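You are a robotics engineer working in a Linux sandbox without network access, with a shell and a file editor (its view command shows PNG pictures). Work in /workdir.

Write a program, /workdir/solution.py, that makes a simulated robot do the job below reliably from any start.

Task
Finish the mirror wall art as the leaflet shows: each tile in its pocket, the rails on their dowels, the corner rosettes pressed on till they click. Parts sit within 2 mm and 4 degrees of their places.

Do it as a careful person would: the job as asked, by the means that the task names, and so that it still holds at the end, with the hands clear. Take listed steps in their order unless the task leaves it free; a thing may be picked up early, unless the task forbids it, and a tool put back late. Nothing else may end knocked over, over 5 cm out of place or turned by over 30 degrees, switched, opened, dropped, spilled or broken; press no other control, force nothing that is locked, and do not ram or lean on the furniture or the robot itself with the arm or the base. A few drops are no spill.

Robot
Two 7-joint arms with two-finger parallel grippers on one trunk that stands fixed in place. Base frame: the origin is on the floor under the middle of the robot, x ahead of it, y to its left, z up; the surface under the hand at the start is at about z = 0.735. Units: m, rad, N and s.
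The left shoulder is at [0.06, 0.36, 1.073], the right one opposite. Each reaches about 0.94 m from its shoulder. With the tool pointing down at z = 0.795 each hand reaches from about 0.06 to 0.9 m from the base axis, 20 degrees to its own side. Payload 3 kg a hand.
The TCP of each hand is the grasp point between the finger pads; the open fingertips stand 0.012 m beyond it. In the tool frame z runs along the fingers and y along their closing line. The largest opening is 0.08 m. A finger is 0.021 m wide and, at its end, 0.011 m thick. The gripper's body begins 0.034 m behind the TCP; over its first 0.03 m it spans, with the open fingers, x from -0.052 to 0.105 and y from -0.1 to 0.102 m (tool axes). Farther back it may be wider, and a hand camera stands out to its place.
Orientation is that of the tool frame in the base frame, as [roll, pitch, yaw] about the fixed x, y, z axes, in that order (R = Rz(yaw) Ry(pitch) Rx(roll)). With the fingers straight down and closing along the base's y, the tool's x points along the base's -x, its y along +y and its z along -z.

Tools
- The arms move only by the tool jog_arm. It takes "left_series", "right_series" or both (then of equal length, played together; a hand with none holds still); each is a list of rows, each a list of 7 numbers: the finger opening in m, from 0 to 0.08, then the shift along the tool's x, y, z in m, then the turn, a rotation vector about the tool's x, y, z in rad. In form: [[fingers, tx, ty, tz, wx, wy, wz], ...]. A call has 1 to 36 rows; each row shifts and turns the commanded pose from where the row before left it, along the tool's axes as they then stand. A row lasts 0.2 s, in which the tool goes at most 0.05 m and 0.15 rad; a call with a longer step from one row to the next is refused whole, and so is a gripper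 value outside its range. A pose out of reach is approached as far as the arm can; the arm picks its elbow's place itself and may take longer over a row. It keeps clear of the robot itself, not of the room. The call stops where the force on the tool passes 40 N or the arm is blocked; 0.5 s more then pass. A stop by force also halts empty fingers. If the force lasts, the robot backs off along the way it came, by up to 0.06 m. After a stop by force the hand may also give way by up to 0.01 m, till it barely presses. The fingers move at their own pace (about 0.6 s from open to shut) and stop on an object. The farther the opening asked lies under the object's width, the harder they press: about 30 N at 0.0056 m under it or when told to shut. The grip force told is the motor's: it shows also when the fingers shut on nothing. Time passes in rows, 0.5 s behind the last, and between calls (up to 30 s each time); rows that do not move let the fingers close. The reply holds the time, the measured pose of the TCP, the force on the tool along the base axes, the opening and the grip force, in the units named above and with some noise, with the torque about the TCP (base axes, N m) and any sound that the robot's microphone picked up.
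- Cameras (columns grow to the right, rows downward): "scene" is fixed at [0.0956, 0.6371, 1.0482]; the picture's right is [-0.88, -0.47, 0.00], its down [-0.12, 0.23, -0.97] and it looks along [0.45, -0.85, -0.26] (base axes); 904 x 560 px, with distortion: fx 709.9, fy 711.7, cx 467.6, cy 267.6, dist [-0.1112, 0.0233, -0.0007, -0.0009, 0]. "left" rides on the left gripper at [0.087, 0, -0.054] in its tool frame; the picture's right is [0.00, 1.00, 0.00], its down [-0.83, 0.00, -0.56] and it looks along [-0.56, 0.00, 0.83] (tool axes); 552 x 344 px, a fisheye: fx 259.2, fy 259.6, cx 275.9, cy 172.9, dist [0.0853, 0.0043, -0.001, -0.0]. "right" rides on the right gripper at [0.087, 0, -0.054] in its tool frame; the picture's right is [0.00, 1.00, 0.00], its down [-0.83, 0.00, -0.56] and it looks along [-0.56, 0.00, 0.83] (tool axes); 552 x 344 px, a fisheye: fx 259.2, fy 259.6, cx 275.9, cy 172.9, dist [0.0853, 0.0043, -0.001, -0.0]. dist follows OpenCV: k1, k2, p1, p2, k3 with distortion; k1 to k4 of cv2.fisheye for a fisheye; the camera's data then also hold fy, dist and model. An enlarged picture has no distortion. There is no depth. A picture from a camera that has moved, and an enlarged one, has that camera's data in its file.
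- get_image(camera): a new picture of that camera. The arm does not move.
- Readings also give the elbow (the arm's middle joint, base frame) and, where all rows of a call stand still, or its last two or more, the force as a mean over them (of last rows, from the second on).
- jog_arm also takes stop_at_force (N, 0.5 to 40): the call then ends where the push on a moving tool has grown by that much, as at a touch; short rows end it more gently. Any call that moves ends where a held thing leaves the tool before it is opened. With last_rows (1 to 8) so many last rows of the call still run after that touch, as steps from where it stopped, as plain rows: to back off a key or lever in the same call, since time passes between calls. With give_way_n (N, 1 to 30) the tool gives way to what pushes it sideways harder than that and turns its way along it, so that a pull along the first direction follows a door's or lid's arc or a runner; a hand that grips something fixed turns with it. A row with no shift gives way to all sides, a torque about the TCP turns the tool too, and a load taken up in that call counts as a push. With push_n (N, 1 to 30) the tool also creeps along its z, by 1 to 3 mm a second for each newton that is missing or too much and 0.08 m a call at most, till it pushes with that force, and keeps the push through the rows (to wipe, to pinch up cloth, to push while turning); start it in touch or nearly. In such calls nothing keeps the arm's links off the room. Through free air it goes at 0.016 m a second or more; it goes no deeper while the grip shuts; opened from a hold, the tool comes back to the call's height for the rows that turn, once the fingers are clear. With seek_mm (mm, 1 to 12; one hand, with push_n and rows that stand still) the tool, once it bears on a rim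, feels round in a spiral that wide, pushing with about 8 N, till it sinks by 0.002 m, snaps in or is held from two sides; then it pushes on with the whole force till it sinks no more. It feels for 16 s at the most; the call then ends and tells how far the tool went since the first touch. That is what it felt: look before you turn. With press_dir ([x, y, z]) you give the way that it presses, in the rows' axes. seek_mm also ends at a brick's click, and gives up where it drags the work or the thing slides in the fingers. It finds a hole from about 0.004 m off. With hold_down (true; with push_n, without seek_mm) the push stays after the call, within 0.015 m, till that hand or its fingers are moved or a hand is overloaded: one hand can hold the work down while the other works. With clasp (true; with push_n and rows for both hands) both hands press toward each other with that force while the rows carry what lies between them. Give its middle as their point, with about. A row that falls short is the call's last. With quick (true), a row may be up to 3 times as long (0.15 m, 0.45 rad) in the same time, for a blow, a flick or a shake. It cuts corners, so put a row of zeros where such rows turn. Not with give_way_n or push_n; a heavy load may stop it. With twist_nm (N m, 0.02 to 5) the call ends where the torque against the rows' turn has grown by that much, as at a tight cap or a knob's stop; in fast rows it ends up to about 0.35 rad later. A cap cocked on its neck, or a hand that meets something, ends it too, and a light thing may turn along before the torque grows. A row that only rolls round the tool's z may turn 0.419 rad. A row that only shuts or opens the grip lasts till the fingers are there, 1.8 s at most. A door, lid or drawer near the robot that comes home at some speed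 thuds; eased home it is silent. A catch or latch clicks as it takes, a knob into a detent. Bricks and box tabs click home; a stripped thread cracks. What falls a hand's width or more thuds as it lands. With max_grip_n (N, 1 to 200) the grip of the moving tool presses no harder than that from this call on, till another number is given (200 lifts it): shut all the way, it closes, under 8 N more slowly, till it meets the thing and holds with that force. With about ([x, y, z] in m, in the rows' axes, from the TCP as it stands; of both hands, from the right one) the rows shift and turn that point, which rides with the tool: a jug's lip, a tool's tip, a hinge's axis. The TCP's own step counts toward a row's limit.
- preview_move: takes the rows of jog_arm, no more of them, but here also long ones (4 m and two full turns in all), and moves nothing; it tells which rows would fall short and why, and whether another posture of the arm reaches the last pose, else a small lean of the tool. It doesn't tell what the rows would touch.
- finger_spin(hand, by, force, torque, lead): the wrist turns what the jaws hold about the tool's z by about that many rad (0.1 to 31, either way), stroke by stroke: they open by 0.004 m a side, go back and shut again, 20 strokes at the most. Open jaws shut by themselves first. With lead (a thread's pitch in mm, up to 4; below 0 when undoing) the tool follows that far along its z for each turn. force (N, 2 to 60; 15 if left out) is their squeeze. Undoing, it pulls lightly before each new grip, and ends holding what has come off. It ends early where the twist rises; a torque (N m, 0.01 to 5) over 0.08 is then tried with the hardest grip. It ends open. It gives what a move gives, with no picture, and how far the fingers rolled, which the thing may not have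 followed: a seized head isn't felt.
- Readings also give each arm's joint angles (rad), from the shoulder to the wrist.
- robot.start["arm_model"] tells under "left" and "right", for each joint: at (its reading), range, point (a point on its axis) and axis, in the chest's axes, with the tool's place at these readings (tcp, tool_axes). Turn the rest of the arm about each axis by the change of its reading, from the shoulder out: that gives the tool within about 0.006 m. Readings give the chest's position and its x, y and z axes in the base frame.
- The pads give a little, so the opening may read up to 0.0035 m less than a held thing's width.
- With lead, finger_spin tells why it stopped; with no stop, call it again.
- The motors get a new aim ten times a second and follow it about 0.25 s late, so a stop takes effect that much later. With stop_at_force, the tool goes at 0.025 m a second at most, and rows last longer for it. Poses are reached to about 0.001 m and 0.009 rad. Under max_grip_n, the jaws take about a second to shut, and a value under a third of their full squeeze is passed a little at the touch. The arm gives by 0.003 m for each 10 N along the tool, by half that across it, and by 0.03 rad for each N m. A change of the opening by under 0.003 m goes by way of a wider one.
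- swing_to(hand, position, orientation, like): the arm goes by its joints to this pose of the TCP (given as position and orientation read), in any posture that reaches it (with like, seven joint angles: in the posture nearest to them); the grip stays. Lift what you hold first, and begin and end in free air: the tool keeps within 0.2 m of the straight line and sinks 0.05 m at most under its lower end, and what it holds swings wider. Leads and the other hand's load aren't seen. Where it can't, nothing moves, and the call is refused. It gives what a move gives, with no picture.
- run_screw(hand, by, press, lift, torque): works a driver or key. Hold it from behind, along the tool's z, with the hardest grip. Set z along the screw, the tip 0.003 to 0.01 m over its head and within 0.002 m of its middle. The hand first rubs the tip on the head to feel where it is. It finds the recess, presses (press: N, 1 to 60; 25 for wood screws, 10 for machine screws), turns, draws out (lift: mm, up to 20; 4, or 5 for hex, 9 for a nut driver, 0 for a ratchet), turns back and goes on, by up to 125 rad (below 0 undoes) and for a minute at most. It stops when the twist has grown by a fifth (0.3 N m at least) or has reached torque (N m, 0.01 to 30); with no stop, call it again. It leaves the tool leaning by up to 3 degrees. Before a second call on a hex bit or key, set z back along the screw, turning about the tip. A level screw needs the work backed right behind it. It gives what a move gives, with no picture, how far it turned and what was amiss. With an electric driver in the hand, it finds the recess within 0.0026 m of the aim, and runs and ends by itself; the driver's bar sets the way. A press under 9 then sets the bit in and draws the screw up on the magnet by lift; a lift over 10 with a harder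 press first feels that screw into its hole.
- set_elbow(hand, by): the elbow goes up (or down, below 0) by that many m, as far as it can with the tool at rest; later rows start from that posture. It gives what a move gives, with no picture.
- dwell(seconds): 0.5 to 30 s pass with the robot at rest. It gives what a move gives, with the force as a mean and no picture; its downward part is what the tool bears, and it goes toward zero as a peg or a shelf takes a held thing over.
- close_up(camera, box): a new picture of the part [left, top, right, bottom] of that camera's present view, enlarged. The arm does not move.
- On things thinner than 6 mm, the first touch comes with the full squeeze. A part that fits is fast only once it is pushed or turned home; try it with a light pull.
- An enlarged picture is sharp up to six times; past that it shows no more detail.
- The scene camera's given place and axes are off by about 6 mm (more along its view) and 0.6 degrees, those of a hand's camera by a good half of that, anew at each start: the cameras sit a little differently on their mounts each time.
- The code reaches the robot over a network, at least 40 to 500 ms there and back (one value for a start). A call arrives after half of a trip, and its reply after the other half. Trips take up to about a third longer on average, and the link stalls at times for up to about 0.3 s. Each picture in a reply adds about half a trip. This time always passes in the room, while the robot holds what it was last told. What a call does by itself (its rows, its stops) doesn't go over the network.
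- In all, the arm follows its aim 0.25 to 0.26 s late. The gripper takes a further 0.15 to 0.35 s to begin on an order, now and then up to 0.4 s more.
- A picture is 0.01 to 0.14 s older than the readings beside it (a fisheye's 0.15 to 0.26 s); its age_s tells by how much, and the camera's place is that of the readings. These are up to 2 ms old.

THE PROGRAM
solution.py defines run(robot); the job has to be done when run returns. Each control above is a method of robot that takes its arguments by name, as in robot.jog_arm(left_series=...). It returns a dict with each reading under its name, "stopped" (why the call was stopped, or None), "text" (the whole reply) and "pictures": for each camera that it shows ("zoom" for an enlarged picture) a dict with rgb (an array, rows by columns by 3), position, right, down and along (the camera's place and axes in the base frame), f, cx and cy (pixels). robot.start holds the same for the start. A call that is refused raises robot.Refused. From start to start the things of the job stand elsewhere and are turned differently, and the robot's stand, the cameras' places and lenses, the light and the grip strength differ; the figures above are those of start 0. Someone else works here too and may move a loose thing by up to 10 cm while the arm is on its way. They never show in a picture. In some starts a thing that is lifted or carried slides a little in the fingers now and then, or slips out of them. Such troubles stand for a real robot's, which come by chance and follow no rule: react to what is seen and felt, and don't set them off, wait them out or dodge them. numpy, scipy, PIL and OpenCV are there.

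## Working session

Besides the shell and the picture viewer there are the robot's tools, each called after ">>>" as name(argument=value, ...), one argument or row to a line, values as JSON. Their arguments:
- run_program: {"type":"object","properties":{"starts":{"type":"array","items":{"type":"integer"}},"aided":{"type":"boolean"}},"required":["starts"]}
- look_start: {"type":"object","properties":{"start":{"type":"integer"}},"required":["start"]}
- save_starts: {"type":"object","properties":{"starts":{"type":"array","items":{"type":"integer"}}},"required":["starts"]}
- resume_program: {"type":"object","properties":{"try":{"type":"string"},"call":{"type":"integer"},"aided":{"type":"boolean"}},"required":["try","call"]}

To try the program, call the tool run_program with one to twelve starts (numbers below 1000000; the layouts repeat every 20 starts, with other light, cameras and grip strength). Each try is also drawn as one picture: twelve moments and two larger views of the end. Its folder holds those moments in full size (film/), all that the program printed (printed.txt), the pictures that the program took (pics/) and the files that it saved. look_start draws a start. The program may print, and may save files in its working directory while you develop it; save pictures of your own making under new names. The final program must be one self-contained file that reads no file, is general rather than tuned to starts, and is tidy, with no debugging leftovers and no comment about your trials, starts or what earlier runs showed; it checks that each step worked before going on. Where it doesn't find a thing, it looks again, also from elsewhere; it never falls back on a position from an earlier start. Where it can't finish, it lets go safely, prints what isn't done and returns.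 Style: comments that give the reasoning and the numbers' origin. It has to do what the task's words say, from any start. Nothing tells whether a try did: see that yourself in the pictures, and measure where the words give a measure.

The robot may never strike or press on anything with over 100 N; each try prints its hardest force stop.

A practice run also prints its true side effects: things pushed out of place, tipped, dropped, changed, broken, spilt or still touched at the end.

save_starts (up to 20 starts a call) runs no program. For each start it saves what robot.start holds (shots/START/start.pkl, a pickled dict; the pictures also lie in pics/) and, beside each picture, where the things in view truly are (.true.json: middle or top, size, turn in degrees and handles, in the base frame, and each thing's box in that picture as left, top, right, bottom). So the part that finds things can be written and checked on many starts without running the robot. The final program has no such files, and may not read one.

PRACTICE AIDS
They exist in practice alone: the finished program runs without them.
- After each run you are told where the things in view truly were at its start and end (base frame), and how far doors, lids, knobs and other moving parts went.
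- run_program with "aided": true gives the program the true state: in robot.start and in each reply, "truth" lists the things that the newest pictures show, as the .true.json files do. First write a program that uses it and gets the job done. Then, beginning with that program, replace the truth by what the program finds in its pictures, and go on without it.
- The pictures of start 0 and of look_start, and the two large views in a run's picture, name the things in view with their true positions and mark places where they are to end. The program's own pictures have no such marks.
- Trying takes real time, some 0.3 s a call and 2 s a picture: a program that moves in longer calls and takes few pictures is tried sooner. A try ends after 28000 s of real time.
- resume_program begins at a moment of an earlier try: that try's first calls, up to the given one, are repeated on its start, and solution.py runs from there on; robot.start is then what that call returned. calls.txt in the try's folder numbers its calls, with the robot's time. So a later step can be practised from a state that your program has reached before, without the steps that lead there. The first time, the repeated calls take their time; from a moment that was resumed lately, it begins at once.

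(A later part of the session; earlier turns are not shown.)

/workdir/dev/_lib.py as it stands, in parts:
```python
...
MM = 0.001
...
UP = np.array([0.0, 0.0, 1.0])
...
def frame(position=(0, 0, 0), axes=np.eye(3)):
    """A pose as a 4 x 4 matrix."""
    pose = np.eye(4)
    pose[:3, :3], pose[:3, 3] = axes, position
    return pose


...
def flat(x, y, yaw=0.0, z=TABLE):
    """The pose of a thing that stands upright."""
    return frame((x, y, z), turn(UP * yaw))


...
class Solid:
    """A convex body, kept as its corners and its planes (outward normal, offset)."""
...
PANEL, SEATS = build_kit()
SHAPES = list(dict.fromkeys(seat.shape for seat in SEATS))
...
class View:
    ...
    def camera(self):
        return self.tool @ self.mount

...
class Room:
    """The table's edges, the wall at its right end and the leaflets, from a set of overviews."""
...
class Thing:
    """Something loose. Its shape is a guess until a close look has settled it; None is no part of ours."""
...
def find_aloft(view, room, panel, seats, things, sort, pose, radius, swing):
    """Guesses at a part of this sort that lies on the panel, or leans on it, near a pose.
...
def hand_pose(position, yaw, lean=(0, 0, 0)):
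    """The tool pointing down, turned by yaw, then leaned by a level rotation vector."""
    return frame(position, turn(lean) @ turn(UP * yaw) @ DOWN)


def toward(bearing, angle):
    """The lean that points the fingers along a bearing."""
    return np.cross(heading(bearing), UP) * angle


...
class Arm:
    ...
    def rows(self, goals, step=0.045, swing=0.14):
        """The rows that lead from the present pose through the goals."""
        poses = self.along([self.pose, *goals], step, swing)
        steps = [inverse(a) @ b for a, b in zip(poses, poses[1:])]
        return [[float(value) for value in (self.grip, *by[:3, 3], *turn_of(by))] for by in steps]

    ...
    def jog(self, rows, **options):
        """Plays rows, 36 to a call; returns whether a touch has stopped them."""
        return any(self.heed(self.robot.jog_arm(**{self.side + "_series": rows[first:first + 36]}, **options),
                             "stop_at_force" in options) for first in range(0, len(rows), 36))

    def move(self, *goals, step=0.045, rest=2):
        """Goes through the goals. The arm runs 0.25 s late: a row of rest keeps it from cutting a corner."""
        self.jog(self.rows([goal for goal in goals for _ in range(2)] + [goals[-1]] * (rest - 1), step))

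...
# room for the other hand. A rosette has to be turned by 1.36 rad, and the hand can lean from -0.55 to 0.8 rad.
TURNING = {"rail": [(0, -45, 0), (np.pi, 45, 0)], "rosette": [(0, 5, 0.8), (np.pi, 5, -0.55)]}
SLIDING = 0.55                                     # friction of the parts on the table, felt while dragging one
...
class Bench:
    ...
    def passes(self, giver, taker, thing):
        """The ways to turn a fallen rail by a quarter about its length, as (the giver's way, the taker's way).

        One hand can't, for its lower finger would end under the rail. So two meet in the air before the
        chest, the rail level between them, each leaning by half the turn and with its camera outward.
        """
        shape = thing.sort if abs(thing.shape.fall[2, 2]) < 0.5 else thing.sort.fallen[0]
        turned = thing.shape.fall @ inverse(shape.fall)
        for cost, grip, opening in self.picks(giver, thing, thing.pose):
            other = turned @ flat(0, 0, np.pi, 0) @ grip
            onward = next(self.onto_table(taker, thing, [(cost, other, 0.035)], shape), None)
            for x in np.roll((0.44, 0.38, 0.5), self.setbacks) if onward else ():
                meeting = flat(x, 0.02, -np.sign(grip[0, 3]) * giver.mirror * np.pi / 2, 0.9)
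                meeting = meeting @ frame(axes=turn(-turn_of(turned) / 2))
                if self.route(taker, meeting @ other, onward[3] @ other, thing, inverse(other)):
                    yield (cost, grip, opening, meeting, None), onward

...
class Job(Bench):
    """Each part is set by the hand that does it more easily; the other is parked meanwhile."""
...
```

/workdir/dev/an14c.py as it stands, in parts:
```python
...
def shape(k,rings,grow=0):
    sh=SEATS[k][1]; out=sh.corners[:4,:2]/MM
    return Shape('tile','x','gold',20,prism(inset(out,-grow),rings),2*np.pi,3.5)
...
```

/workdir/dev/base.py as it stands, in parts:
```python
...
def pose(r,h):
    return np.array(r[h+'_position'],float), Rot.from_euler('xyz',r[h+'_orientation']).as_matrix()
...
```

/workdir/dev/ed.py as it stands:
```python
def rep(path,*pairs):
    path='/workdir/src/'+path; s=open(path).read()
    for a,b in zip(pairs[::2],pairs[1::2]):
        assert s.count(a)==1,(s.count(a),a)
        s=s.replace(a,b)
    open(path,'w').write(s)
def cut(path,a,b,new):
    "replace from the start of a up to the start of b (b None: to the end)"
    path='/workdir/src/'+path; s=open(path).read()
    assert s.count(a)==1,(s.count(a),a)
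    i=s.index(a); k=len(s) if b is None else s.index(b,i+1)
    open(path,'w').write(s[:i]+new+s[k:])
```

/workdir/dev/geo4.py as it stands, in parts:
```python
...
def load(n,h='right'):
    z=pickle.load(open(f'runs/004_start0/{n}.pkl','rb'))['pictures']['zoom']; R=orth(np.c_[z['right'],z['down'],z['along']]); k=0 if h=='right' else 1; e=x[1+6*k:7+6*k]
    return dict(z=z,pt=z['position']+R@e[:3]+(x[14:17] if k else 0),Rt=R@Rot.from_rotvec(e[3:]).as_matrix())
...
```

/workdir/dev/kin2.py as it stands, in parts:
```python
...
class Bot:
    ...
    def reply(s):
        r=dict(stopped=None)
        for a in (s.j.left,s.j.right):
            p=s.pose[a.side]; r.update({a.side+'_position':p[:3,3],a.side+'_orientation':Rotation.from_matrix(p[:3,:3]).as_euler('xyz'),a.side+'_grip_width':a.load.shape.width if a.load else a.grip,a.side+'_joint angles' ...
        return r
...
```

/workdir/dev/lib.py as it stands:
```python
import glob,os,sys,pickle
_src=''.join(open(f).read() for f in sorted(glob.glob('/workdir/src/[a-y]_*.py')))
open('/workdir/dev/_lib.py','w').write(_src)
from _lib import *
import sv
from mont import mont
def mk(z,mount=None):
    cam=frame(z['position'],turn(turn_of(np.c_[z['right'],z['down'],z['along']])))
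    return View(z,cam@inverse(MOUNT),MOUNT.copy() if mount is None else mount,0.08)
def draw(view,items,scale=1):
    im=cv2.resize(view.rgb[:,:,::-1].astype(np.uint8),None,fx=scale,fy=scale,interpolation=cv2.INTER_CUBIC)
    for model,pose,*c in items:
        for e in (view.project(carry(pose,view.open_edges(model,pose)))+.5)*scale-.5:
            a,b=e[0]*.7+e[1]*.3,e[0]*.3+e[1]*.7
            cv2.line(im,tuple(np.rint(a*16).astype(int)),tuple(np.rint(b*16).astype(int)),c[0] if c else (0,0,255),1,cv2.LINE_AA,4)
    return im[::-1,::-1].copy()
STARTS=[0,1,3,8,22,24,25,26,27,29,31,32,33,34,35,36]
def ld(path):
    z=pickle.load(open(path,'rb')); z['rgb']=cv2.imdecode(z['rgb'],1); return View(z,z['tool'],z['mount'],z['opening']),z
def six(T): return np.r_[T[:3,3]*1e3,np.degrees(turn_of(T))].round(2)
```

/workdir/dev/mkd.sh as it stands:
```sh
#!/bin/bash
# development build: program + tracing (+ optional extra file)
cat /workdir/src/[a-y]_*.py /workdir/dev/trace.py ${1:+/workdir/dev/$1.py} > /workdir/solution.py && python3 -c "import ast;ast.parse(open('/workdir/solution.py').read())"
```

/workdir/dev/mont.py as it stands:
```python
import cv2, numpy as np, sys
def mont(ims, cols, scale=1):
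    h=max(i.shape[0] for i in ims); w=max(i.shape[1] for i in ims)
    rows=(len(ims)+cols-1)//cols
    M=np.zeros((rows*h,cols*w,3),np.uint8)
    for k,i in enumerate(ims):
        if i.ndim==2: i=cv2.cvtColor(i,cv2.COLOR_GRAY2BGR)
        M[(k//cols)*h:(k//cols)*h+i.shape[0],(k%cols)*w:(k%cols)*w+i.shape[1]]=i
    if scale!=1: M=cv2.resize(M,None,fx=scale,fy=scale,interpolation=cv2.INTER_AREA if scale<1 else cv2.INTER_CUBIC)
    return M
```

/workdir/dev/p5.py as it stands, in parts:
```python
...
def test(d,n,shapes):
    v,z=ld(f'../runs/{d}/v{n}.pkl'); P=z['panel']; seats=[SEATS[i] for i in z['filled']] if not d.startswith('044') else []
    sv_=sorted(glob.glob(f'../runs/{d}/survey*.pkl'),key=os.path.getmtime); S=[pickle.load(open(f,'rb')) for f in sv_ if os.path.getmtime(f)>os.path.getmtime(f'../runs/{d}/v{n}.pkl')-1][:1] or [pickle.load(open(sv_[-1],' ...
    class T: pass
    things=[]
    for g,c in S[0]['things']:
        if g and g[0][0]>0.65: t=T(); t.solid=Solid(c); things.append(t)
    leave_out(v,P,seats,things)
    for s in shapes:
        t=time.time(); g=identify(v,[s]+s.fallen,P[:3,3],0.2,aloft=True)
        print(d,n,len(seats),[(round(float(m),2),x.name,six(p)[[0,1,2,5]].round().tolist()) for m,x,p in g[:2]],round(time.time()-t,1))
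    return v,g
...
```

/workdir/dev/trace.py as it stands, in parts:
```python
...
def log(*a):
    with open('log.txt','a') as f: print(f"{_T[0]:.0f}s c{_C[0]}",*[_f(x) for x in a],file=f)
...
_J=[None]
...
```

```bash
cd /workdir; awk '($1>=599 && $1<=609)' runs/045_start7/joints.txt | cut -c1-200; f(){ grep -v '^[0-9]*s c[0-9]* *\(fit\|state\|lower\|inspect.*<None\|inspect.*<rosette 0\.[0-4]\)' runs/045_start$1/log.txt | cut -c1-200 | sed -n "$2"; }; echo; f 3 '/inspect v93/,$p' | head -24; echo; f 9 '/X dropped topple <ros/,$p' | head -44; echo; f 5 '/X dropped/,$p' | head -40
```

```text
599 1522 right [403.1, -440.6, 752.8, 0.4] [-0.295, 0.34, -0.014, 2.796, -0.333, 0.002, -3.122] [0.2324, -0.4146, 1.3423]
600 1527 right [392.9, -24.0, 913.1, -90.1] [0.086, 0.438, 0.571, 2.012, 0.239, 1.396, -0.998] [0.2495, -0.298, 1.3304]
601 1531 left [478.5, 251.5, 1012.4, 159.4] [0.361, -0.271, -0.106, 2.525, -0.033, 0.887, -0.082] [0.0585, 0.3703, 1.3985]
602 1534 left [476.9, 253.2, 1013.4, 144.5] [1.424, -0.644, -1.119, 2.494, -0.665, 1.068, 0.14] [0.11, 0.5305, 1.3486]
604 1539 left [352.9, 67.9, 940.4, 89.8] [1.52, -0.286, -0.635, 2.784, -1.606, 0.724, 0.663] [0.1085, 0.3875, 1.3923]
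605 1542 left [375.7, 66.0, 917.0, 89.6] [1.501, -0.14, -0.672, 2.721, -1.724, 0.627, 0.784] [0.1122, 0.3435, 1.3964]
606 1544 left [375.3, 65.7, 917.3, 89.6] [1.499, -0.141, -0.674, 2.721, -1.716, 0.621, 0.775] [0.1137, 0.3436, 1.3966]
607 1545 left [347.2, 65.8, 945.3, 89.6] [1.504, -0.305, -0.6, 2.793, -1.588, 0.738, 0.656] [0.1039, 0.3952, 1.3953]
608 1547 left [349.0, 66.7, 1047.4, 89.6] [1.497, -0.614, -0.515, 2.773, -1.333, 0.946, 0.304] [0.0911, 0.4883, 1.3739]
609 1548 left [348.8, 66.5, 1047.2, 89.6] [1.497, -0.614, -0.513, 2.773, -1.335, 0.948, 0.305] [0.0911, 0.4883, 1.3739]

824s c381  inspect v93 <rosette on its side 0.60 [0.63, -0.518]> True [632.1, -517.6, 735.2, -170.9] [[0.22, 'rosette']]
908s c432  inspect v110 <rosette -0.04 [0.605, 0.387]> False [609.3, 383.2, 735.0, -0.0] []
916s c438  inspect v112 <rosette -0.04 [0.46, 0.388]> False [453.8, 388.5, 735.0, -0.0] []
939s c449    swing [0.2, -0.3, 0.1, 2.5, 0.0, 0.9, -0.0] -> [0.3, -0.3, -0.0, 2.5, -0.0, 0.9, -0.7] off 0.024
939s c450 take right <rosette on its side 0.60 [0.63, -0.518]> [5.0, 0.0, 22.7, -0.0] 0.048
951s c455   grasped right 0.035 [-0.3, 0.5, -0.1] [0.4, 0.2, -0.1]
951s c455   held [7.8, 0.0, 21.8] lean 0.548 0.035 31.0
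951s c455 set_down right [650.4, -513.2, 750.5, -125.9]
968s c462  inspect v117 <rosette 0.75 [0.659, -0.5]> True [659.1, -499.9, 735.0, -0.0] [[0.24, 'rosette on its side']]
968s c463 take right <rosette 0.75 [0.659, -0.5]> [0.0, 0.0, 36.0, 180.0] 0.048
980s c468   grasped right 0.034 [-0.4, 0.0, 0.8] [0.1, -0.9, 1.3]
980s c468   held [0.4, 0.0, 36.5] lean 0.004 0.034 30.6
980s c468 insert right seat6 [442.0, -90.7, 744.0, 41.5]
995s c473    heard snap
995s c473   push True [-0.3, 0.2, -0.7, -0.1, 0.1, 0.2]
1002s c478   check ['seat6'] True
1002s c478 TROUBLE no part for step 6 is found
1002s c478 survey
1037s c492    swing [1.2, -0.5, -1.0, 2.5, -0.5, 1.0, 0.2] -> [0.3, -0.3, -0.0, 2.5, -0.0, 0.9, 0.3] off 0.011
1041s c495  room 0.36 -0.638 4 [528.5, -231.8, 735.0, 86.8]  16
1041s c495 clear_panel rosette
1050s c498   aloft v128 []
1176s c573  inspect v153 <rosette -0.06 [0.46, 0.388]> False [455.6, 391.4, 735.0, 0.0] []
1185s c579  inspect v155 <rosette -0.04 [0.6, 0.389]> False [597.8, 375.3, 735.0, -0.0] []

490s c264 X dropped topple <rosette 0.81 [0.584, -0.318]> [[[0.596, -0.128, 0.754], -16.0, 0]]
490s c264 TROUBLE injected drop
490s c264 survey
516s c279  room 0.261 -0.638 4 [436.0, -238.1, 735.0, -89.7] <rosette 0.77 [0.596, -0.129]> <rosette 0.57 [0.574, -0.5]> <rosette 0.73 [0.647, -0.365]> <rosette 0.70 [0.67, -0.462]> 19
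516s c279 clear_panel rosette
523s c282   aloft v65 []
528s c285  inspect v66 <rosette 0.80 [0.596, -0.129]> True [595.7, -128.7, 734.7, -0.0] [[0.33, 'rosette on its side']]
528s c286 take right <rosette 0.80 [0.596, -0.129]> [0.0, 0.0, 36.0, 180.0] 0.048
538s c292   grasped right 0.034 [0.5, -0.3, -0.5] [-0.2, 0.5, -0.8]
538s c292   held [-0.0, 0.0, 35.5] lean 0.008 0.034 43.9
545s c295 X dropped panel <rosette 0.80 [0.595, -0.129]> [[[0.37, -0.349, 0.775], -23.0, 0]]
545s c295 TROUBLE injected drop
545s c295 survey
570s c308    follow leeway 0.003 [1.3, -0.5, -1.0, 2.5, -0.5, 1.0, 0.2] miss 1.852
573s c309    swing [1.3, -0.5, -1.0, 2.5, -0.5, 1.0, 0.2] -> [0.3, -0.3, -0.0, 2.5, -0.0, 0.9, 0.3] off 0.006
576s c312  room 0.261 -0.638 4 [435.9, -238.1, 735.0, -89.7] <rosette 0.58 [0.573, -0.501]> <rosette 0.77 [0.646, -0.365]> <rosette 0.71 [0.67, -0.462]> 17
576s c312 clear_panel rosette
583s c315   aloft v75 [[0.56, 'rosette', [372.8, -346.8, 748.8, 3.5, 2.1, -89.7]]]
589s c318   aloft v76 []
594s c321  inspect v77 <rosette 0.81 [0.647, -0.365]> True [646.8, -364.9, 734.8, -0.0] [[0.34, 'rosette on its side']]
594s c322 take right <rosette 0.81 [0.647, -0.365]> [0.0, 0.0, 36.0, -157.5] 0.048
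604s c328   grasped right 0.034 [-0.4, 0.0, -1.4] [-0.5, 0.4, 0.2]
604s c328   held [-0.0, 0.0, 35.6] lean 0.006 0.034 44.6
604s c328 insert right seat6 [532.6, -373.6, 744.0, 0.3]
618s c335    heard snap
618s c335   push True [-0.2, -0.3, 0.0, 0.1, -0.1, -0.1]
624s c340   check ['seat6'] True
628s c343  inspect v81 <rosette 0.78 [0.67, -0.462]> True [669.7, -461.9, 734.9, -0.0] [[0.26, 'rosette on its side']]
628s c344 take right <rosette 0.78 [0.67, -0.462]> [0.0, 0.0, 36.0, -157.5] 0.048
640s c351   grasped right 0.035 [-0.4, -0.4, 0.6] [0.9, 0.4, -0.4]
640s c351   held [-0.1, 0.0, 35.1] lean 0.003 0.035 45.3
640s c351 insert right seat4 [339.8, -102.7, 744.0, 45.2]
654s c357    heard snap
654s c357   push True [0.2, -0.2, -0.9, -0.1, 0.2, 0.0]
660s c362   check ['seat4'] True
665s c365  inspect v85 <rosette 0.58 [0.573, -0.501]> False [573.1, -500.6, 735.0, 0.0] []
698s c389  inspect v93 <rosette -0.02 [0.357, 0.057]> False [356.5, 65.8, 735.0, 0.0] []
777s c449  inspect v113 <rosette -0.01 [0.505, 0.387]> False [513.6, 387.4, 735.0, 0.0] []
780s c452 TROUBLE no part for step 6 is found
780s c452 survey
809s c467  room 0.261 -0.638 4 [436.1, -238.5, 735.0, -89.5] <rosette 0.58 [0.574, -0.5]> 17
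809s c467 clear_panel rosette
818s c470   aloft v122 []
824s c473  inspect v123 <rosette 0.58 [0.574, -0.5]> False [574.4, -500.3, 735.0, 0.0] []

177s c87 X dropped panel <long rail 0.97 [0.509, -0.422]> [[[0.479, -0.322, 0.767], 7.0, 0], [[0.595, -0.467, 0.746], -1.0, 0], [[0.571, -0.512, 0.746], 5.0, 0], [[0.505, -0.562, 0.746], 5.0, 0]]
177s c87 TROUBLE injected drop
177s c87 survey
204s c102  room 0.362 -0.638 4 [525.1, -229.7, 735.0, -90.0] <long rail 0.98 [0.595, -0.467]> <short rail 0.79 [0.572, -0.512]> <rosette 0.45 [0.652, 0.038]> <rosette 0.77 [0.676, -0.24]> <rosette 0.7
204s c102 clear_panel long rail
215s c105   aloft v34 [[0.68, 'long rail', [482.3, -319.8, 756.3, 4.9, 5.6, -173.2]]]
230s c108   aloft v35 []
237s c111  inspect v36 <long rail 0.99 [0.596, -0.467]> True [595.9, -466.8, 734.8, 179.1] [[0.86, 'short rail']]
237s c112 take right <long rail 0.99 [0.596, -0.467]> [24.0, 0.0, 25.6, -0.0] 0.03
248s c117   grasped right 0.017 [0.4, -0.2, -0.1] [1.2, 0.7, 0.1]
248s c117   held [-23.8, 0.0, 25.2] lean 0.006 0.017 22.0
248s c117 insert right seat1 [429.1, -229.6, 744.0, -90.0]
254s c120 TROUBLE something lies on the seat of the long rail
254s c120 set_down right [595.9, -466.7, 734.8, 179.0]
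268s c126 survey
307s c150   check [] False
307s c150  room 0.362 -0.636 4 [525.2, -229.7, 735.0, -90.1] <long rail 0.89 [0.595, -0.465]> <short rail 0.86 [0.572, -0.512]> <short rail 0.83 [0.505, -0.561]> <rosette 0.73 [0.689, -0.408]> <rosett
307s c150 clear_panel long rail
317s c153   aloft v49 [[0.65, 'long rail', [476.4, -322.6, 753.1, 6.2, 4.6, -170.3]]]
331s c156   aloft v50 [[0.66, 'long rail', [478.5, -322.6, 758.7, -1.9, -0.3, -171.6]]]
331s c156 survey
362s c171  room 0.362 -0.638 4 [525.2, -229.4, 735.0, -90.0] <long rail 0.98 [0.595, -0.466]> <short rail 0.80 [0.572, -0.512]> <short rail 0.85 [0.505, -0.561]> <rosette 0.42 [0.652, 0.037]> <rosette
362s c171 clear_panel long rail
374s c174   aloft v58 []
391s c177  inspect v59 <long rail 0.98 [0.595, -0.465]> True [595.1, -465.3, 734.8, 179.4] [[0.85, 'short rail']]
391s c178 take right <long rail 0.98 [0.595, -0.465]> [0.0, 0.0, 25.6, -0.0] 0.03
406s c187   grasped right 0.017 [-0.1, -1.0, 0.3] [-0.3, -0.9, -0.8]
406s c187   held [-0.1, 0.0, 25.5] lean 0.009 0.017 21.7
406s c187 insert right seat1 [429.2, -229.4, 744.0, -90.0]
412s c190 TROUBLE something lies on the seat of the long rail
412s c190 set_down right [595.1, -465.3, 734.8, 179.4]
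426s c196 survey
465s c220   check [] False
465s c220  room 0.362 -0.638 4 [524.9, -229.8, 735.0, -90.1] <long rail 0.92 [0.596, -0.465]> <short rail 0.84 [0.572, -0.512]> <rosette 0.44 [0.655, 0.038]> <rosette 0.73 [0.689, -0.408]> <rosette 0.
465s c220 clear_panel long rail
475s c223   aloft v72 [[0.65, 'long rail', [476.2, -322.5, 753.1, 6.3, 4.6, -169.5]]]
492s c226   aloft v73 []
498s c229  inspect v74 <long rail 0.96 [0.596, -0.465]> True [595.8, -465.1, 734.7, 179.6] [[0.83, 'short rail']]
498s c230 take right <long rail 0.96 [0.596, -0.465]> [0.0, 0.0, 25.6, -0.0] 0.03
508s c235   grasped right 0.017 [0.0, -0.5, 0.1] [-0.2, -0.5, -0.2]
```

```bash
cd /workdir/dev; cat > p6.py <<'EOF'
from lib import *
L=[('045_start9',85),('045_start9',75),('045_start9',76),('045_start3',76),('045_start5',34),('045_start5',35),('045_start5',58),('045_start2',None)]
ims=[]
for d,n in L:
    if n is None: n=max(int(os.path.basename(f)[1:-4]) for f in glob.glob(f'../runs/{d}/v*.pkl'))
    v,z=ld(f'../runs/{d}/v{n}.pkl'); im=v.rgb[::-1,::-1,::-1].astype(np.uint8); s=min(480/im.shape[1],420/im.shape[0]); im=cv2.resize(im,None,fx=s,fy=s,interpolation=cv2.INTER_AREA)
    c=np.zeros((420,480,3),np.uint8); c[:im.shape[0],:im.shape[1]]=im; cv2.putText(c,f'{d[4:]} v{n}',(5,20),0,.6,(0,0,255),2); ims.append(c); print(d,n,v.rgb.shape,v.f,v.camera[:3,3].round(2))
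cv2.imwrite('o.png',np.vstack([np.hstack(ims[:4]),np.hstack(ims[4:])]))
EOF
python3 p6.py; grep "X dropped" ../runs/045_start3/log.txt | cut -c1-200
```

```text
045_start9 85 (552, 552, 3) 949.4 [ 0.51 -0.49  0.94]
045_start9 75 (552, 552, 3) 388.7 [ 0.32 -0.39  1.08]
045_start9 76 (552, 552, 3) 1064.5 [ 0.38 -0.35  0.95]
045_start3 76 (552, 552, 3) 377.0 [ 0.41 -0.37  1.08]
045_start5 34 (552, 552, 3) 380.1 [ 0.4  -0.37  1.08]
045_start5 35 (552, 552, 3) 484.1 [ 0.37 -0.41  1.02]
045_start5 58 (552, 552, 3) 381.7 [ 0.41 -0.37  1.08]
045_start2 157 (552, 552, 3) 505.7 [ 0.43 -0.32  0.99]
200s c87 X dropped panel <long rail 0.95 [0.526, -0.424]> [[[0.538, -0.204, 0.767], -23.0, 0], [[0.518, -0.469, 0.746], -4.0, 0], [[0.474, -0.538, 0.746], -2.0, 0], [[0.486, -0.597, 0.746], -7.0, 0]]
578s c259 X dropped topple <rosette 0.75 [0.588, 0.081]> [[[0.632, -0.517, 0.752], -163.0, 79]]
643s c290 X dropped panel <rosette 0.78 [0.693, -0.28]> [[[0.632, -0.517, 0.752], -163.0, 79]]
```

View /workdir/dev/o.png

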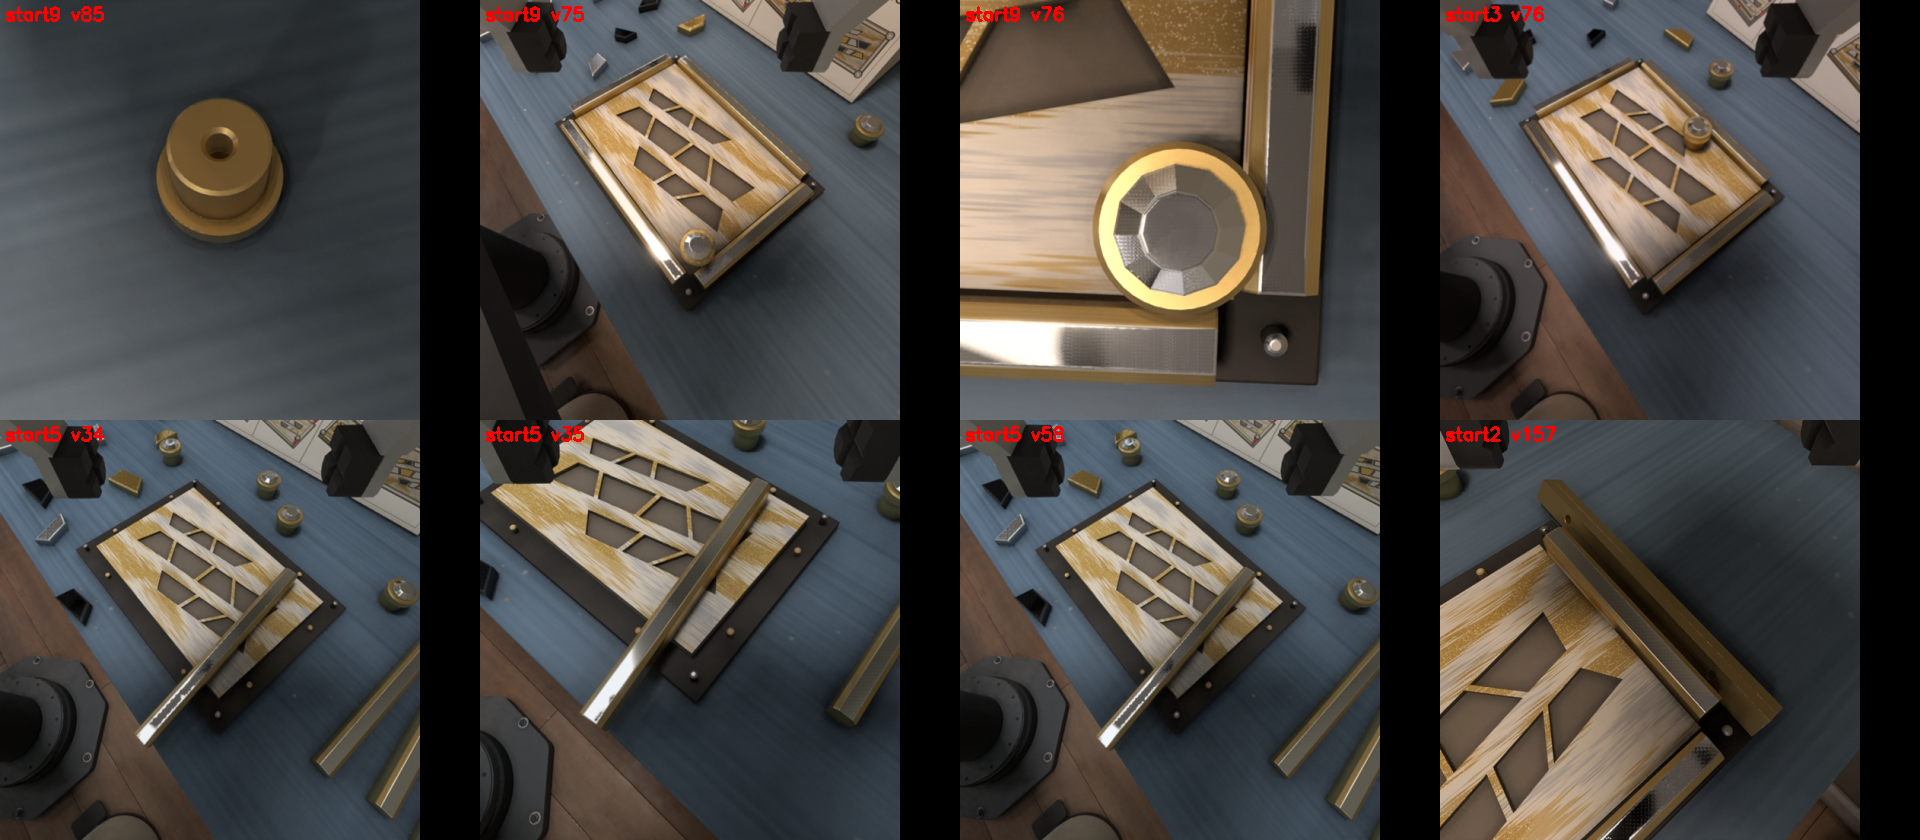

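```bash
cd /workdir; for f in $(grep -l "slipped" runs/0[0-4]*/printed.txt); do d=$(dirname $f); echo "$d: $(grep -c slipped $f) | $(grep slipped $f | sed 's/Looking again: the //; s/ has slipped out of the hand.//' | tr '\n' ',') | $(tail -1 $f | cut -c1-80)"; done; echo; for r in 030 031 032 033 034 035; do echo $r $(ls -d runs/${r}_* | wc -l); done; for d in runs/035_*; do echo "$d: $(sort $d/printed.txt | uniq -c | tr '\n' ';' | cut -c1-300)"; done
```

```text
runs/021_start24: 1 | long rail, | Not done: long rail, short rail, short rail, rosette, rosette, rosette, rosette
runs/030_start0: 1 | rosette, | The wall art is finished.
runs/031_start12: 1 | rosette, | The wall art is finished.
runs/034_start42: 1 | short rail, | The wall art is finished.
runs/035_start64: 1 | short rail, | Not done: short rail, rosette, rosette, rosette, rosette
runs/035_start69: 1 | short rail, | Not done: short rail, rosette, rosette, rosette, rosette
runs/035_start75: 1 | long rail, | The wall art is finished.
runs/036_start9: 1 | short rail, | The wall art is finished.

030 2
031 2
032 2
033 2
034 6
035 12
runs/035_start60:       1 The wall art is finished.;
runs/035_start61:       1 Looking again: the black tile 55 x 24 has been moved.;      1 The wall art is finished.;
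runs/035_start63:       1 The wall art is finished.;
runs/035_start64:       1 Looking again: no part for step 5 is found.;      1 Looking again: the left arm stopped in row 7 (left hand): the force on the tool passed its limit at 40 N (the readings are from after the stop); the commanded pose is now the measured one.;      1 Looking again: the right arm can't change i
runs/035_start65:       1 Looking again: something is in the way of the fingers at the gold tile 47 x 20.;      1 The wall art is finished.;
runs/035_start67:       1 Looking again: the rosette has been moved.;      1 The wall art is finished.;
runs/035_start69:       7 Looking again: the short rail has been moved.;      1 Looking again: the short rail has slipped out of the hand.;      1 Not done: short rail, rosette, rosette, rosette, rosette;
runs/035_start70:       1 Looking again: the gold tile 47 x 20 has been moved.;      1 The wall art is finished.;
runs/035_start75:       1 Looking again: the long rail has slipped out of the hand.;      1 The wall art is finished.;
runs/035_start76:       1 Looking again: the rosette does not go in.;      1 The wall art is finished.;
runs/035_start77:       1 The wall art is finished.;
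runs/035_start79:       1 The wall art is finished.;
```

```bash
cd /workdir; cat runs/035_start64/printed.txt | cut -c1-330; grep -v '^[0-9]*s c[0-9]* *\(fit\|state\|lower\|held\|inspect.*<None\)' runs/035_start64/log.txt | cut -c1-210 | sed -n '/slipped/,$p' | head -70
```

```text
Looking again: the left arm stopped in row 7 (left hand): the force on the tool passed its limit at 40 N (the readings are from after the stop); the commanded pose is now the measured one.
Looking again: the short rail has slipped out of the hand.
Looking again: the right arm can't change its posture (it found no way there; nothing moved).
Looking again: no part for step 5 is found.
Looking again: the short rail has been moved.
Looking again: the short rail has been moved.
Looking again: the short rail has been moved.
Looking again: the short rail has been moved.
Looking again: the short rail has been moved.
Looking again: the short rail has been moved.
Looking again: the short rail has been moved.
Looking again: the short rail has been moved.
Not done: short rail, rosette, rosette, rosette, rosette
874s c399 TROUBLE the short rail has slipped out of the hand
878s c401 survey
908s c416  room 0.212 -0.638 4 [355.5, -243.2, 735.0, -86.8] <rosette 0.82 [0.519, -0.191]> <short rail 0.53 [0.398, -0.455]> <rosette 0.73 [0.579, -0.105]> <rosette 0.75 [0.616, -0.418]> <rosette 0.71 [0.531, 
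916s c419  inspect v89 <short rail 0.53 [0.398, -0.455]> False [398.4, -454.9, 734.9, 177.1] []
923s c421    swing [-0.6, -0.4, 0.9, 2.5, 0.4, 0.9, -0.3] -> [-0.9, -0.6, 1.1, 2.5, 0.6, 1.1, -1.2] off 0.069
933s c427  inspect v91 <short rail 0.78 [0.312, -0.623]> True [312.2, -623.0, 735.2, -176.7] []
940s c428 TROUBLE the right arm can't change its posture (it found no way there; nothing moved)
940s c428 survey
970s c443  room 0.212 -0.638 4 [355.8, -243.6, 735.0, -86.8] <rosette 0.70 [0.519, -0.191]> <short rail 0.45 [0.395, -0.457]> <rosette 0.74 [0.579, -0.104]> <rosette 0.73 [0.531, -0.301]> <rosette 0.72 [0.617, 
979s c446  inspect v99 <short rail 0.77 [0.312, -0.623]> True [311.9, -623.2, 735.1, -176.7] []
984s c449  inspect v100 <short rail 0.45 [0.395, -0.457]> False [398.3, -462.2, 734.9, 177.2] []
1001s c454    swing [-0.7, -0.5, 0.9, 2.5, 0.5, 1.0, -1.8] -> [1.2, -0.4, -0.9, 2.5, -0.4, 1.0, -0.9] off 0.047
1001s c455 lean 1.05 -2.744 [[0.312, -0.623, 0.746], 3.0, 0]
1001s c455 drag right <short rail 0.77 [0.312, -0.623]> [376.9, -621.7, 770.7, -86.7] 0.0 [0.031, 0.025, 0.0]
1020s c461   dragged [[0.336, -0.607, 0.746], 16.0, 0]
1029s c463    swing [1.0, -0.4, -0.8, 2.5, -0.3, 0.9, -1.0] -> [-1.0, -0.7, 1.1, 2.5, 0.7, 1.1, 0.2] off 0.029
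1034s c466  inspect v102 <short rail 0.74 [0.337, -0.607]> True [336.5, -606.8, 735.1, -164.3] []
1046s c468    swing [-0.9, -0.7, 1.1, 2.5, 0.7, 1.1, 0.2] -> [1.2, -0.4, -0.9, 2.5, -0.4, 1.0, -0.9] off 0.054
1046s c469 lean 0.95 4.0 [[0.336, -0.607, 0.746], 16.0, 0]
1046s c469 drag right <short rail 0.74 [0.337, -0.607]> [337.6, -610.5, 771.1, -74.3] 0.0 [0.025, 0.031, 0.0]
1066s c475   dragged [[0.357, -0.568, 0.746], 17.0, 0]
1074s c477    swing [0.7, -0.3, -0.5, 2.5, -0.2, 0.9, -1.2] -> [-0.9, -0.6, 1.1, 2.5, 0.6, 1.0, 0.7] off 0.046
1080s c480  inspect v103 <short rail 0.90 [0.358, -0.569]> True [357.6, -568.5, 735.2, -162.7] []
1091s c482    swing [-0.9, -0.6, 1.1, 2.5, 0.6, 1.1, 0.7] -> [-0.1, -0.3, 0.4, 2.5, 0.1, 0.9, -2.1] off 0.037
1091s c483 lean 0.5 3.763 [[0.357, -0.568, 0.746], 17.0, 0]
1091s c483 drag right <short rail 0.90 [0.358, -0.569]> [397.5, -562.2, 772.7, -72.7] 0.0 [0.024, 0.032, 0.0]
1109s c489   dragged [[0.375, -0.547, 0.746], 19.0, 0]
1118s c491    swing [-0.2, -0.3, 0.4, 2.5, 0.2, 0.9, -2.0] -> [-0.9, -0.7, 1.1, 2.5, 0.7, 1.1, 0.2] off 0.038
1122s c494  inspect v104 <short rail 0.81 [0.376, -0.547]> True [375.6, -546.9, 735.1, -161.5] []
1130s c496    swing [-0.9, -0.7, 1.1, 2.5, 0.7, 1.1, 0.2] -> [0.4, -0.3, -0.1, 2.5, -0.1, 0.9, -0.7] off 0.045
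1130s c497 take right <short rail 0.81 [0.376, -0.547]> [-65.0, 0.0, 15.0, -0.0] 0.03
1142s c502 set_down right [300.0, -500.0, 735.0, 153.5]
1160s c508    swing [0.7, -0.3, -0.5, 2.5, -0.2, 0.9, 0.1] -> [-0.9, -0.6, 1.1, 2.5, 0.7, 1.1, -0.5] off 0.064
1165s c511  inspect v106 <short rail 0.86 [0.301, -0.5]> True [300.5, -500.5, 735.1, 153.4] []
1171s c513    swing [-0.9, -0.6, 1.1, 2.5, 0.7, 1.1, -0.5] -> [-0.6, -0.4, 0.8, 2.5, 0.4, 0.9, -0.3] off 0.022
1171s c514 take right <short rail 0.86 [0.301, -0.5]> [0.0, 0.0, 27.8, -0.0] 0.024
1185s c521 insert right seat12 [363.3, -379.4, 744.0, -176.8]
1197s c527   push True [-0.0, 0.5, 2.1, -0.1, -0.1, 0.1]
1206s c531    swing [-0.6, -0.4, 0.8, 2.5, 0.4, 0.9, -0.4] -> [0.2, -0.3, 0.0, 2.5, 0.0, 0.9, 0.3] off 0.049
1212s c534   check ['seat12'] True
1212s c534 TROUBLE no part for step 5 is found
1212s c534 survey
1243s c549  room 0.212 -0.638 4 [355.6, -243.5, 735.0, -86.8] <rosette 0.80 [0.519, -0.191]> <short rail 0.42 [0.395, -0.459]> <rosette 0.72 [0.578, -0.105]> <rosette 0.71 [0.617, -0.418]> <rosette 0.70 [0.531,
1251s c552  inspect v117 <short rail 0.55 [0.398, -0.456]> True [398.4, -455.6, 735.0, 177.5] []
1251s c553 take right <short rail 0.55 [0.398, -0.456]> [0.0, 0.0, 25.6, -0.0] 0.03
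1256s c555 TROUBLE the short rail has been moved
1260s c557 survey
1290s c572  room 0.212 -0.638 4 [355.5, -243.4, 735.0, -86.8] <rosette 0.76 [0.519, -0.191]> <short rail 0.49 [0.398, -0.459]> <rosette 0.73 [0.579, -0.105]> <rosette 0.76 [0.617, -0.418]> <rosette 0.69 [0.531,
1298s c575  inspect v126 <short rail 0.54 [0.399, -0.456]> True [398.6, -455.7, 735.0, 177.5] []
1298s c576 take right <short rail 0.54 [0.399, -0.456]> [0.0, 0.0, 25.6, -0.0] 0.03
1303s c578 TROUBLE the short rail has been moved
1308s c580 survey
1338s c595  room 0.212 -0.638 4 [355.6, -243.5, 735.0, -86.8] <rosette 0.77 [0.519, -0.191]> <short rail 0.45 [0.398, -0.46]> <rosette 0.74 [0.579, -0.105]> <rosette 0.75 [0.531, -0.301]> <rosette 0.71 [0.617, 
1347s c598  inspect v135 <short rail 0.55 [0.399, -0.456]> True [398.7, -455.8, 735.0, 177.5] []
1347s c599 take right <short rail 0.55 [0.399, -0.456]> [0.0, 0.0, 25.6, -0.0] 0.03
1352s c601 TROUBLE the short rail has been moved
1357s c603 survey
1388s c618  room 0.212 -0.638 4 [355.7, -243.6, 735.0, -86.8] <rosette 0.82 [0.519, -0.191]> <short rail 0.41 [0.388, -0.458]> <rosette 0.75 [0.617, -0.418]> <rosette 0.73 [0.579, -0.105]> <rosette 0.70 [0.531,
1396s c621  inspect v144 <short rail 0.54 [0.399, -0.456]> True [398.8, -455.6, 735.0, 177.5] []
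1396s c622 take right <short rail 0.54 [0.399, -0.456]> [0.0, 0.0, 25.6, -0.0] 0.03
1402s c624 TROUBLE the short rail has been moved
1406s c626 survey
1437s c641  room 0.212 -0.638 4 [355.4, -243.4, 735.0, -86.8] <rosette 0.74 [0.519, -0.191]> <short rail 0.50 [0.405, -0.459]> <rosette 0.75 [0.579, -0.105]> <rosette 0.74 [0.617, -0.418]> <rosette 0.69 [0.531,
1446s c644  inspect v153 <short rail 0.50 [0.405, -0.459]> False [398.0, -462.4, 734.9, 177.2] []
1454s c646    swing [0.7, -0.3, -0.4, 2.5, -0.2, 0.9, 0.1] -> [-0.9, -0.6, 1.1, 2.5, 0.7, 1.1, -1.2] off 0.062
1458s c649  inspect v154 <short rail 0.57 [0.398, -0.457]> True [397.7, -456.6, 735.1, 177.3] []
1465s c651    swing [-0.9, -0.6, 1.1, 2.5, 0.7, 1.1, -1.2] -> [0.1, -0.3, 0.2, 2.5, 0.1, 0.9, -0.3] off 0.007
1465s c652 take right <short rail 0.57 [0.398, -0.457]> [0.0, 0.0, 25.6, -0.0] 0.03
1469s c654 TROUBLE the short rail has been moved
1474s c656 survey
```

```bash
cd /workdir/dev; cat > xmeet.py <<'EOF'
def work(self):
    P=lambda a:hand_pose((0.42,-0.4*a.mirror,1.3),0)
    self.arms[1].move(P(self.arms[1])); self.arms[0].move(P(self.arms[0]))
    for sep,x,gi,sg in [(s,x,gi,sg) for s,x in ((60,0.5),(55,0.45)) for gi in (0,1) for sg in (1,-1)]:
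        g,t=self.arms[gi],self.arms[1-gi]; g.grip=0.021; t.grip=0.035
        def tool(a,lean): p=hand_pose((x,0.02-a.mirror*sep*MM,0.9),a.mirror*np.pi/2,toward(0,lean)); return p@frame((0,0,-0.009))
        G,T,back=tool(g,sg*np.pi/4),tool(t,-sg*np.pi/4),frame((0,0,-0.04))
        try:
            g.move(G); t.move(T@back); m0=np.linalg.norm(t.position-(T@back)[:3,3])
            r=t.jog(t.rows([T],3*MM),stop_at_force=6); txt=t.reply['text'][:200].replace('\n',' ')
            log('X',sep,x,g,sg,'giver miss',np.linalg.norm(g.position-G[:3,3])*1e3,'wait miss',m0*1e3,'stop',r,np.linalg.norm(t.position-T[:3,3])*1e3,g.joints.round(1),t.joints.round(1),t.reply['stopped'])
            g.move(g.pose@back,step=.02); g.move(P(g)); t.move(hand_pose(t.position-UP*0.05,t.mirror*np.pi/2)); t.move(P(t))
            log('X   parked',[np.linalg.norm(a.position-P(a)[:3,3])*1e3 for a in (g,t)])
        except Trouble as e:
            log('X',sep,x,g,sg,str(e)); t.move(P(t)); g.move(P(g))
    self.filled=list(SEATS)
_J[0]=None
Job.work=work
Job.park=lambda s,a:None
EOF
./mkd.sh xmeet
```

```text
(no output)
```

>>> run_program(
  starts=[3],
  aided=true,
)

```text
start 3: the program crashed; ended at 111 s after 31 calls; force stops 0; side effects: none; picture: runs/046_start3/film.png
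truly, at the start (base frame, m): painted art panel middle [0.528, -0.231, 0.745], turned 86.0 degrees; gold mirror tile middle [0.533, 0.242, 0.742], turned -162.0 degrees; black mirror tile middle [0.619, 0.003, 0.742], turned 15.0 degrees; silver mirror tile middle [0.831, 0.017, 0.742], turned 41.0 degrees; silver mirror tile middle [0.428, 0.094, 0.742], turned -88.0 degrees; gold mirror tile middle [0.448, -0.015, 0.742], turned 34.0 degrees; silver mirror tile middle [0.404, 0.223, 0.742], turned 113.0 degrees; black mirror tile middle [0.492, 0.162, 0.742], turned 2.0 degrees; black mirror tile middle [0.518, 0.073, 0.742], turned 4.0 degrees; silver mirror tile middle [0.707, 0.068, 0.742], turned 29.0 degrees; gold mirror tile middle [0.732, -0.094, 0.742], turned -89.0 degrees; long frame rail middle [0.526, -0.422, 0.746], turned -2.0 degrees; long frame rail middle [0.518, -0.469, 0.746], turned -4.0 degrees; short frame rail middle [0.474, -0.538, 0.746], turned -2.0 degrees; short frame rail middle [0.486, -0.597, 0.746], turned -7.0 degrees; corner rosette middle [0.588, 0.081, 0.754], turned -92.0 degrees
truly, at the end (base frame, m): painted art panel middle [0.528, -0.231, 0.745], turned 86.0 degrees; gold mirror tile middle [0.533, 0.242, 0.742], turned -162.0 degrees; black mirror tile middle [0.619, 0.003, 0.742], turned 15.0 degrees; silver mirror tile middle [0.831, 0.017, 0.742], turned 41.0 degrees; silver mirror tile middle [0.428, 0.094, 0.742], turned -88.0 degrees; gold mirror tile middle [0.448, -0.015, 0.742], turned 34.0 degrees; silver mirror tile middle [0.404, 0.223, 0.742], turned 113.0 degrees; black mirror tile middle [0.492, 0.162, 0.742], turned 2.0 degrees; black mirror tile middle [0.518, 0.073, 0.742], turned 4.0 degrees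; silver mirror tile middle [0.707, 0.068, 0.742], turned 29.0 degrees; gold mirror tile middle [0.732, -0.094, 0.742], turned -89.0 degrees; long frame rail middle [0.526, -0.422, 0.746], turned -2.0 degrees; long frame rail middle [0.518, -0.469, 0.746], turned -4.0 degrees; short frame rail middle [0.474, -0.538, 0.746], turned -2.0 degrees; short frame rail middle [0.486, -0.597, 0.746], turned -7.0 degrees; corner rosette middle [0.588, 0.081, 0.754], turned -92.0 degrees
elf.side + "_series": rows[first:first + 36]}, **options),
                         "stop_at_force" in options) for first in range(0, len(rows), 36))
  File "solution.py", line 1011, in <genexpr>
    return any(self.heed(self.robot.jog_arm(**{self.side + "_series": rows[first:first + 36]}, **options),
               ~~~~~~~~~^^^^^^^^^^^^^^^^^^^^^^^^^^^^^^^^^^^^^^^^^^^^^^^^^^^^^^^^^^^^^^^^^^^^^^^^^^^^^^^^^^
                         "stop_at_force" in options) for first in range(0, len(rows), 36))
                         ^^^^^^^^^^^^^^^^^^^^^^^^^^^
  File "solution.py", line 1006, in heed
    raise Trouble(f"the {self.side} arm {reply['stopped']}")
<run_path>.Trouble: the right arm stopped in row 8 (right hand): the arm was blocked (forearm on something outside); the commanded pose is now the measured one

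During handling of the above exception, another exception occurred:

Traceback (most recent call last):
  File "solution.py", line 1853, in run
    job.work()
    ~~~~~~~~^^
  File "solution.py", line 2002, in work
    log('X',sep,x,g,sg,str(e)); t.move(P(t)); g.move(P(g))
                                ~~~~~~^^^^^^
  File "solution.py", line 1016, in move
    self.jog(self.rows([goal for goal in goals for _ in range(2)] + [goals[-1]] * (rest - 1), step))
    ~~~~~~~~^^^^^^^^^^^^^^^^^^^^^^^^^^^^^^^^^^^^^^^^^^^^^^^^^^^^^^^^^^^^^^^^^^^^^^^^^^^^^^^^^^^^^^^^
  File "solution.py", line 1011, in jog
    return any(self.heed(self.robot.jog_arm(**{self.side + "_series": rows[first:first + 36]}, **options),
  File "solution.py", line 1011, in <genexpr>
    return any(self.heed(self.robot.jog_arm(**{self.side + "_series": rows[first:first + 36]}, **options),
               ~~~~~~~~~^^^^^^^^^^^^^^^^^^^^^^^^^^^^^^^^^^^^^^^^^^^^^^^^^^^^^^^^^^^^^^^^^^^^^^^^^^^^^^^^^^
  File "solution.py", line 1006, in heed
    raise Trouble(f"the {self.side} arm {reply['stopped']}")
<run_path>.Trouble: the right arm stopped in row 2 (right hand): the arm was blocked (forearm on something outside); the commanded pose is now the measured one
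```

```bash
cd /workdir; cat runs/046_start3/log.txt | cut -c1-330
```

```text
19s c5 X 60 0.5 right 1 giver miss 2.849 wait miss 1.24 stop False 1.114 [-1.2, -0.7, 1.8, 2.5, -0.8, -0.2, 0.2] [0.4, 0.6, 0.0, 1.7, 0.3, 1.6, -1.2] None
32s c9 X   parked [2.223, 0.548]
45s c12 X 60 0.5 right -1 giver miss 1.408 wait miss 2.236 stop False 0.253 [0.3, 0.6, 0.2, 1.6, 0.2, 1.6, -1.1] [-0.1, 0.2, 0.7, 2.5, -1.9, 0.5, 0.7] None
58s c16 X   parked [0.883, 2.022]
71s c19 X 60 0.5 left 1 giver miss 1.945 wait miss 0.666 stop False 1.291 [-1.2, -0.6, 2.0, 2.6, 0.4, -0.3, -1.0] [0.3, 0.6, 0.3, 1.6, 0.2, 1.6, -1.1] None
84s c23 X   parked [1.575, 0.86]
97s c26 X 60 0.5 left -1 giver miss 1.495 wait miss 1.073 stop False 0.993 [-0.3, 0.8, 0.9, 1.7, -0.1, 1.6, -0.9] [-0.4, 0.4, 1.1, 2.4, -1.9, 0.7, 0.6] None
109s c30    STOP stopped in row 8 (right hand): the arm was blocked (forearm on something outside); the commanded pose is now the measured one [457.1, -210.0, 1067.2, -132.9] 0.035
109s c30 X 60 0.5 left -1 the right arm stopped in row 8 (right hand): the arm was blocked (forearm on something outside); the commanded pose is now the measured one
111s c31    STOP stopped in row 2 (right hand): the arm was blocked (forearm on something outside); the commanded pose is now the measured one [452.9, -211.2, 1077.3, -133.7] 0.035
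```

```bash
cd /workdir/dev; cat > _e.py <<'EOF'
from ed import *
rep('f_plan.py','{"rail": [(0, -45, 0), (np.pi, 45, 0)]','{"rail": [(0, -60, 0), (np.pi, 60, 0)]',
"np.roll((0.44, 0.38, 0.5), self.setbacks)","np.roll((0.5, 0.46, 0.53), self.setbacks)")
EOF
python3 _e.py; cat > p7.py <<'EOF'
from lib import *
import _lib as L,time,re
NAMES={s.name:s for s in SHAPES}; NAMES.update({f.name:f for s in SHAPES for f in s.fallen})
class T: pass
def ctx(d,n):
    v,z=ld(f'../runs/{d}/v{n}.pkl'); t=os.path.getmtime(f'../runs/{d}/v{n}.pkl')
    S=pickle.load(open(max([f for f in glob.glob(f'../runs/{d}/survey*.pkl') if os.path.getmtime(f)<t],key=os.path.getmtime),'rb'))
    st=pickle.load(open(glob.glob(f'../runs/{d}/state*.pkl')[0],'rb'))
    r=Room.__new__(Room); r.front,r.end=st['room']['front'],st['room']['end']; r.leaflets=[Solid(c) for c in S['leaflets']]
    things=[Thing([(m,NAMES[s],p) for m,s,p in g],Solid(c)) for g,c in S['things']]
    seats=SEATS[10:] if d[:3] in SKIP else SEATS
    return v,r,z['panel'],[seats[i] for i in z['filled']],things
SKIP=('044','045')
if __name__=='__main__':
    _id=L.identify
    def identify(*a):
        g=_id(*a); print('   ',[(round(float(m),2),s.name,six(p).round(0).tolist()) for m,s,p in g[:3]]); return g
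    L.identify=identify
    for d,n,sort,at in (('045_start9',75,'rosette',None),('045_start9',76,'rosette',(.373,-.347,0)),('045_start3',76,'rosette',None),('045_start5',34,'long rail',None),('045_start5',35,'long rail',(.482,-.32,6.8)),('045_start5',58,'long rail',None),('045_start5',73,'long rail',(.476,-.322,10))):
        v,r,P,seats,things=ctx(d,n); print(d,n); t=time.time()
        g=find_aloft(v,r,P,seats,things,NAMES[sort],P if at is None else flat(at[0],at[1],np.radians(at[2])),*((0.2,np.pi) if at is None else (0.025,0.2))); print('  ->',len(g),time.time()-t)
EOF
export OMP_NUM_THREADS=1 OPENBLAS_NUM_THREADS=1; python3 p7.py
```

```text
045_start9 75
    [(0.56, 'rosette', [373.0, -347.0, 749.0, 3.0, 2.0, -90.0]), (0.36, 'rosette on its side', [614.0, -84.0, 739.0, -7.0, 3.0, 118.0])]
  -> 1 1.9573349952697754
045_start9 76
    [(0.4, 'rosette', [372.0, -350.0, 755.0, 0.0, -2.0, 0.0]), (0.11, 'rosette on its side', [375.0, -348.0, 764.0, 0.0, 9.0, 1.0])]
  -> 0 3.270594358444214
045_start3 76
    [(0.38, 'rosette', [605.0, -30.0, 738.0, -1.0, 0.0, 86.0]), (0.36, 'rosette on its side', [586.0, -204.0, 748.0, -2.0, -9.0, -18.0])]
  -> 0 1.9052958488464355
045_start5 34
    [(0.68, 'long rail', [482.0, -320.0, 756.0, 5.0, 6.0, -173.0]), (0.51, 'long rail on its side', [458.0, -196.0, 745.0, -5.0, 9.0, 87.0]), (0.43, 'long rail on its other side', [459.0, -193.0, 745.0, -8.0, 8.0, 88.0])]
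  -> 1 18.698940753936768
045_start5 35
    [(0.74, 'long rail', [485.0, -316.0, 749.0, 5.0, -0.0, 7.0]), (0.5, 'long rail on its other side', [488.0, -317.0, 742.0, 4.0, -4.0, 7.0]), (0.5, 'long rail on its side', [496.0, -311.0, 731.0, 6.0, 4.0, 8.0])]
  -> 1 4.71196985244751
045_start5 58
    [(0.69, 'long rail', [488.0, -319.0, 749.0, -4.0, 4.0, -171.0]), (0.51, 'long rail on its side', [458.0, -195.0, 743.0, 1.0, 3.0, 88.0]), (0.42, 'long rail on its other side', [502.0, -310.0, 742.0, -13.0, 10.0, -171.0])]
  -> 0 18.111857414245605
045_start5 73
    [(0.67, 'long rail', [481.0, -322.0, 753.0, 2.0, -1.0, 9.0]), (0.54, 'long rail upside down', [483.0, -322.0, 753.0, -0.0, 1.0, 9.0]), (0.46, 'long rail on its side', [464.0, -323.0, 777.0, -4.0, -2.0, 9.0])]
  -> 2 4.24242091178894
```

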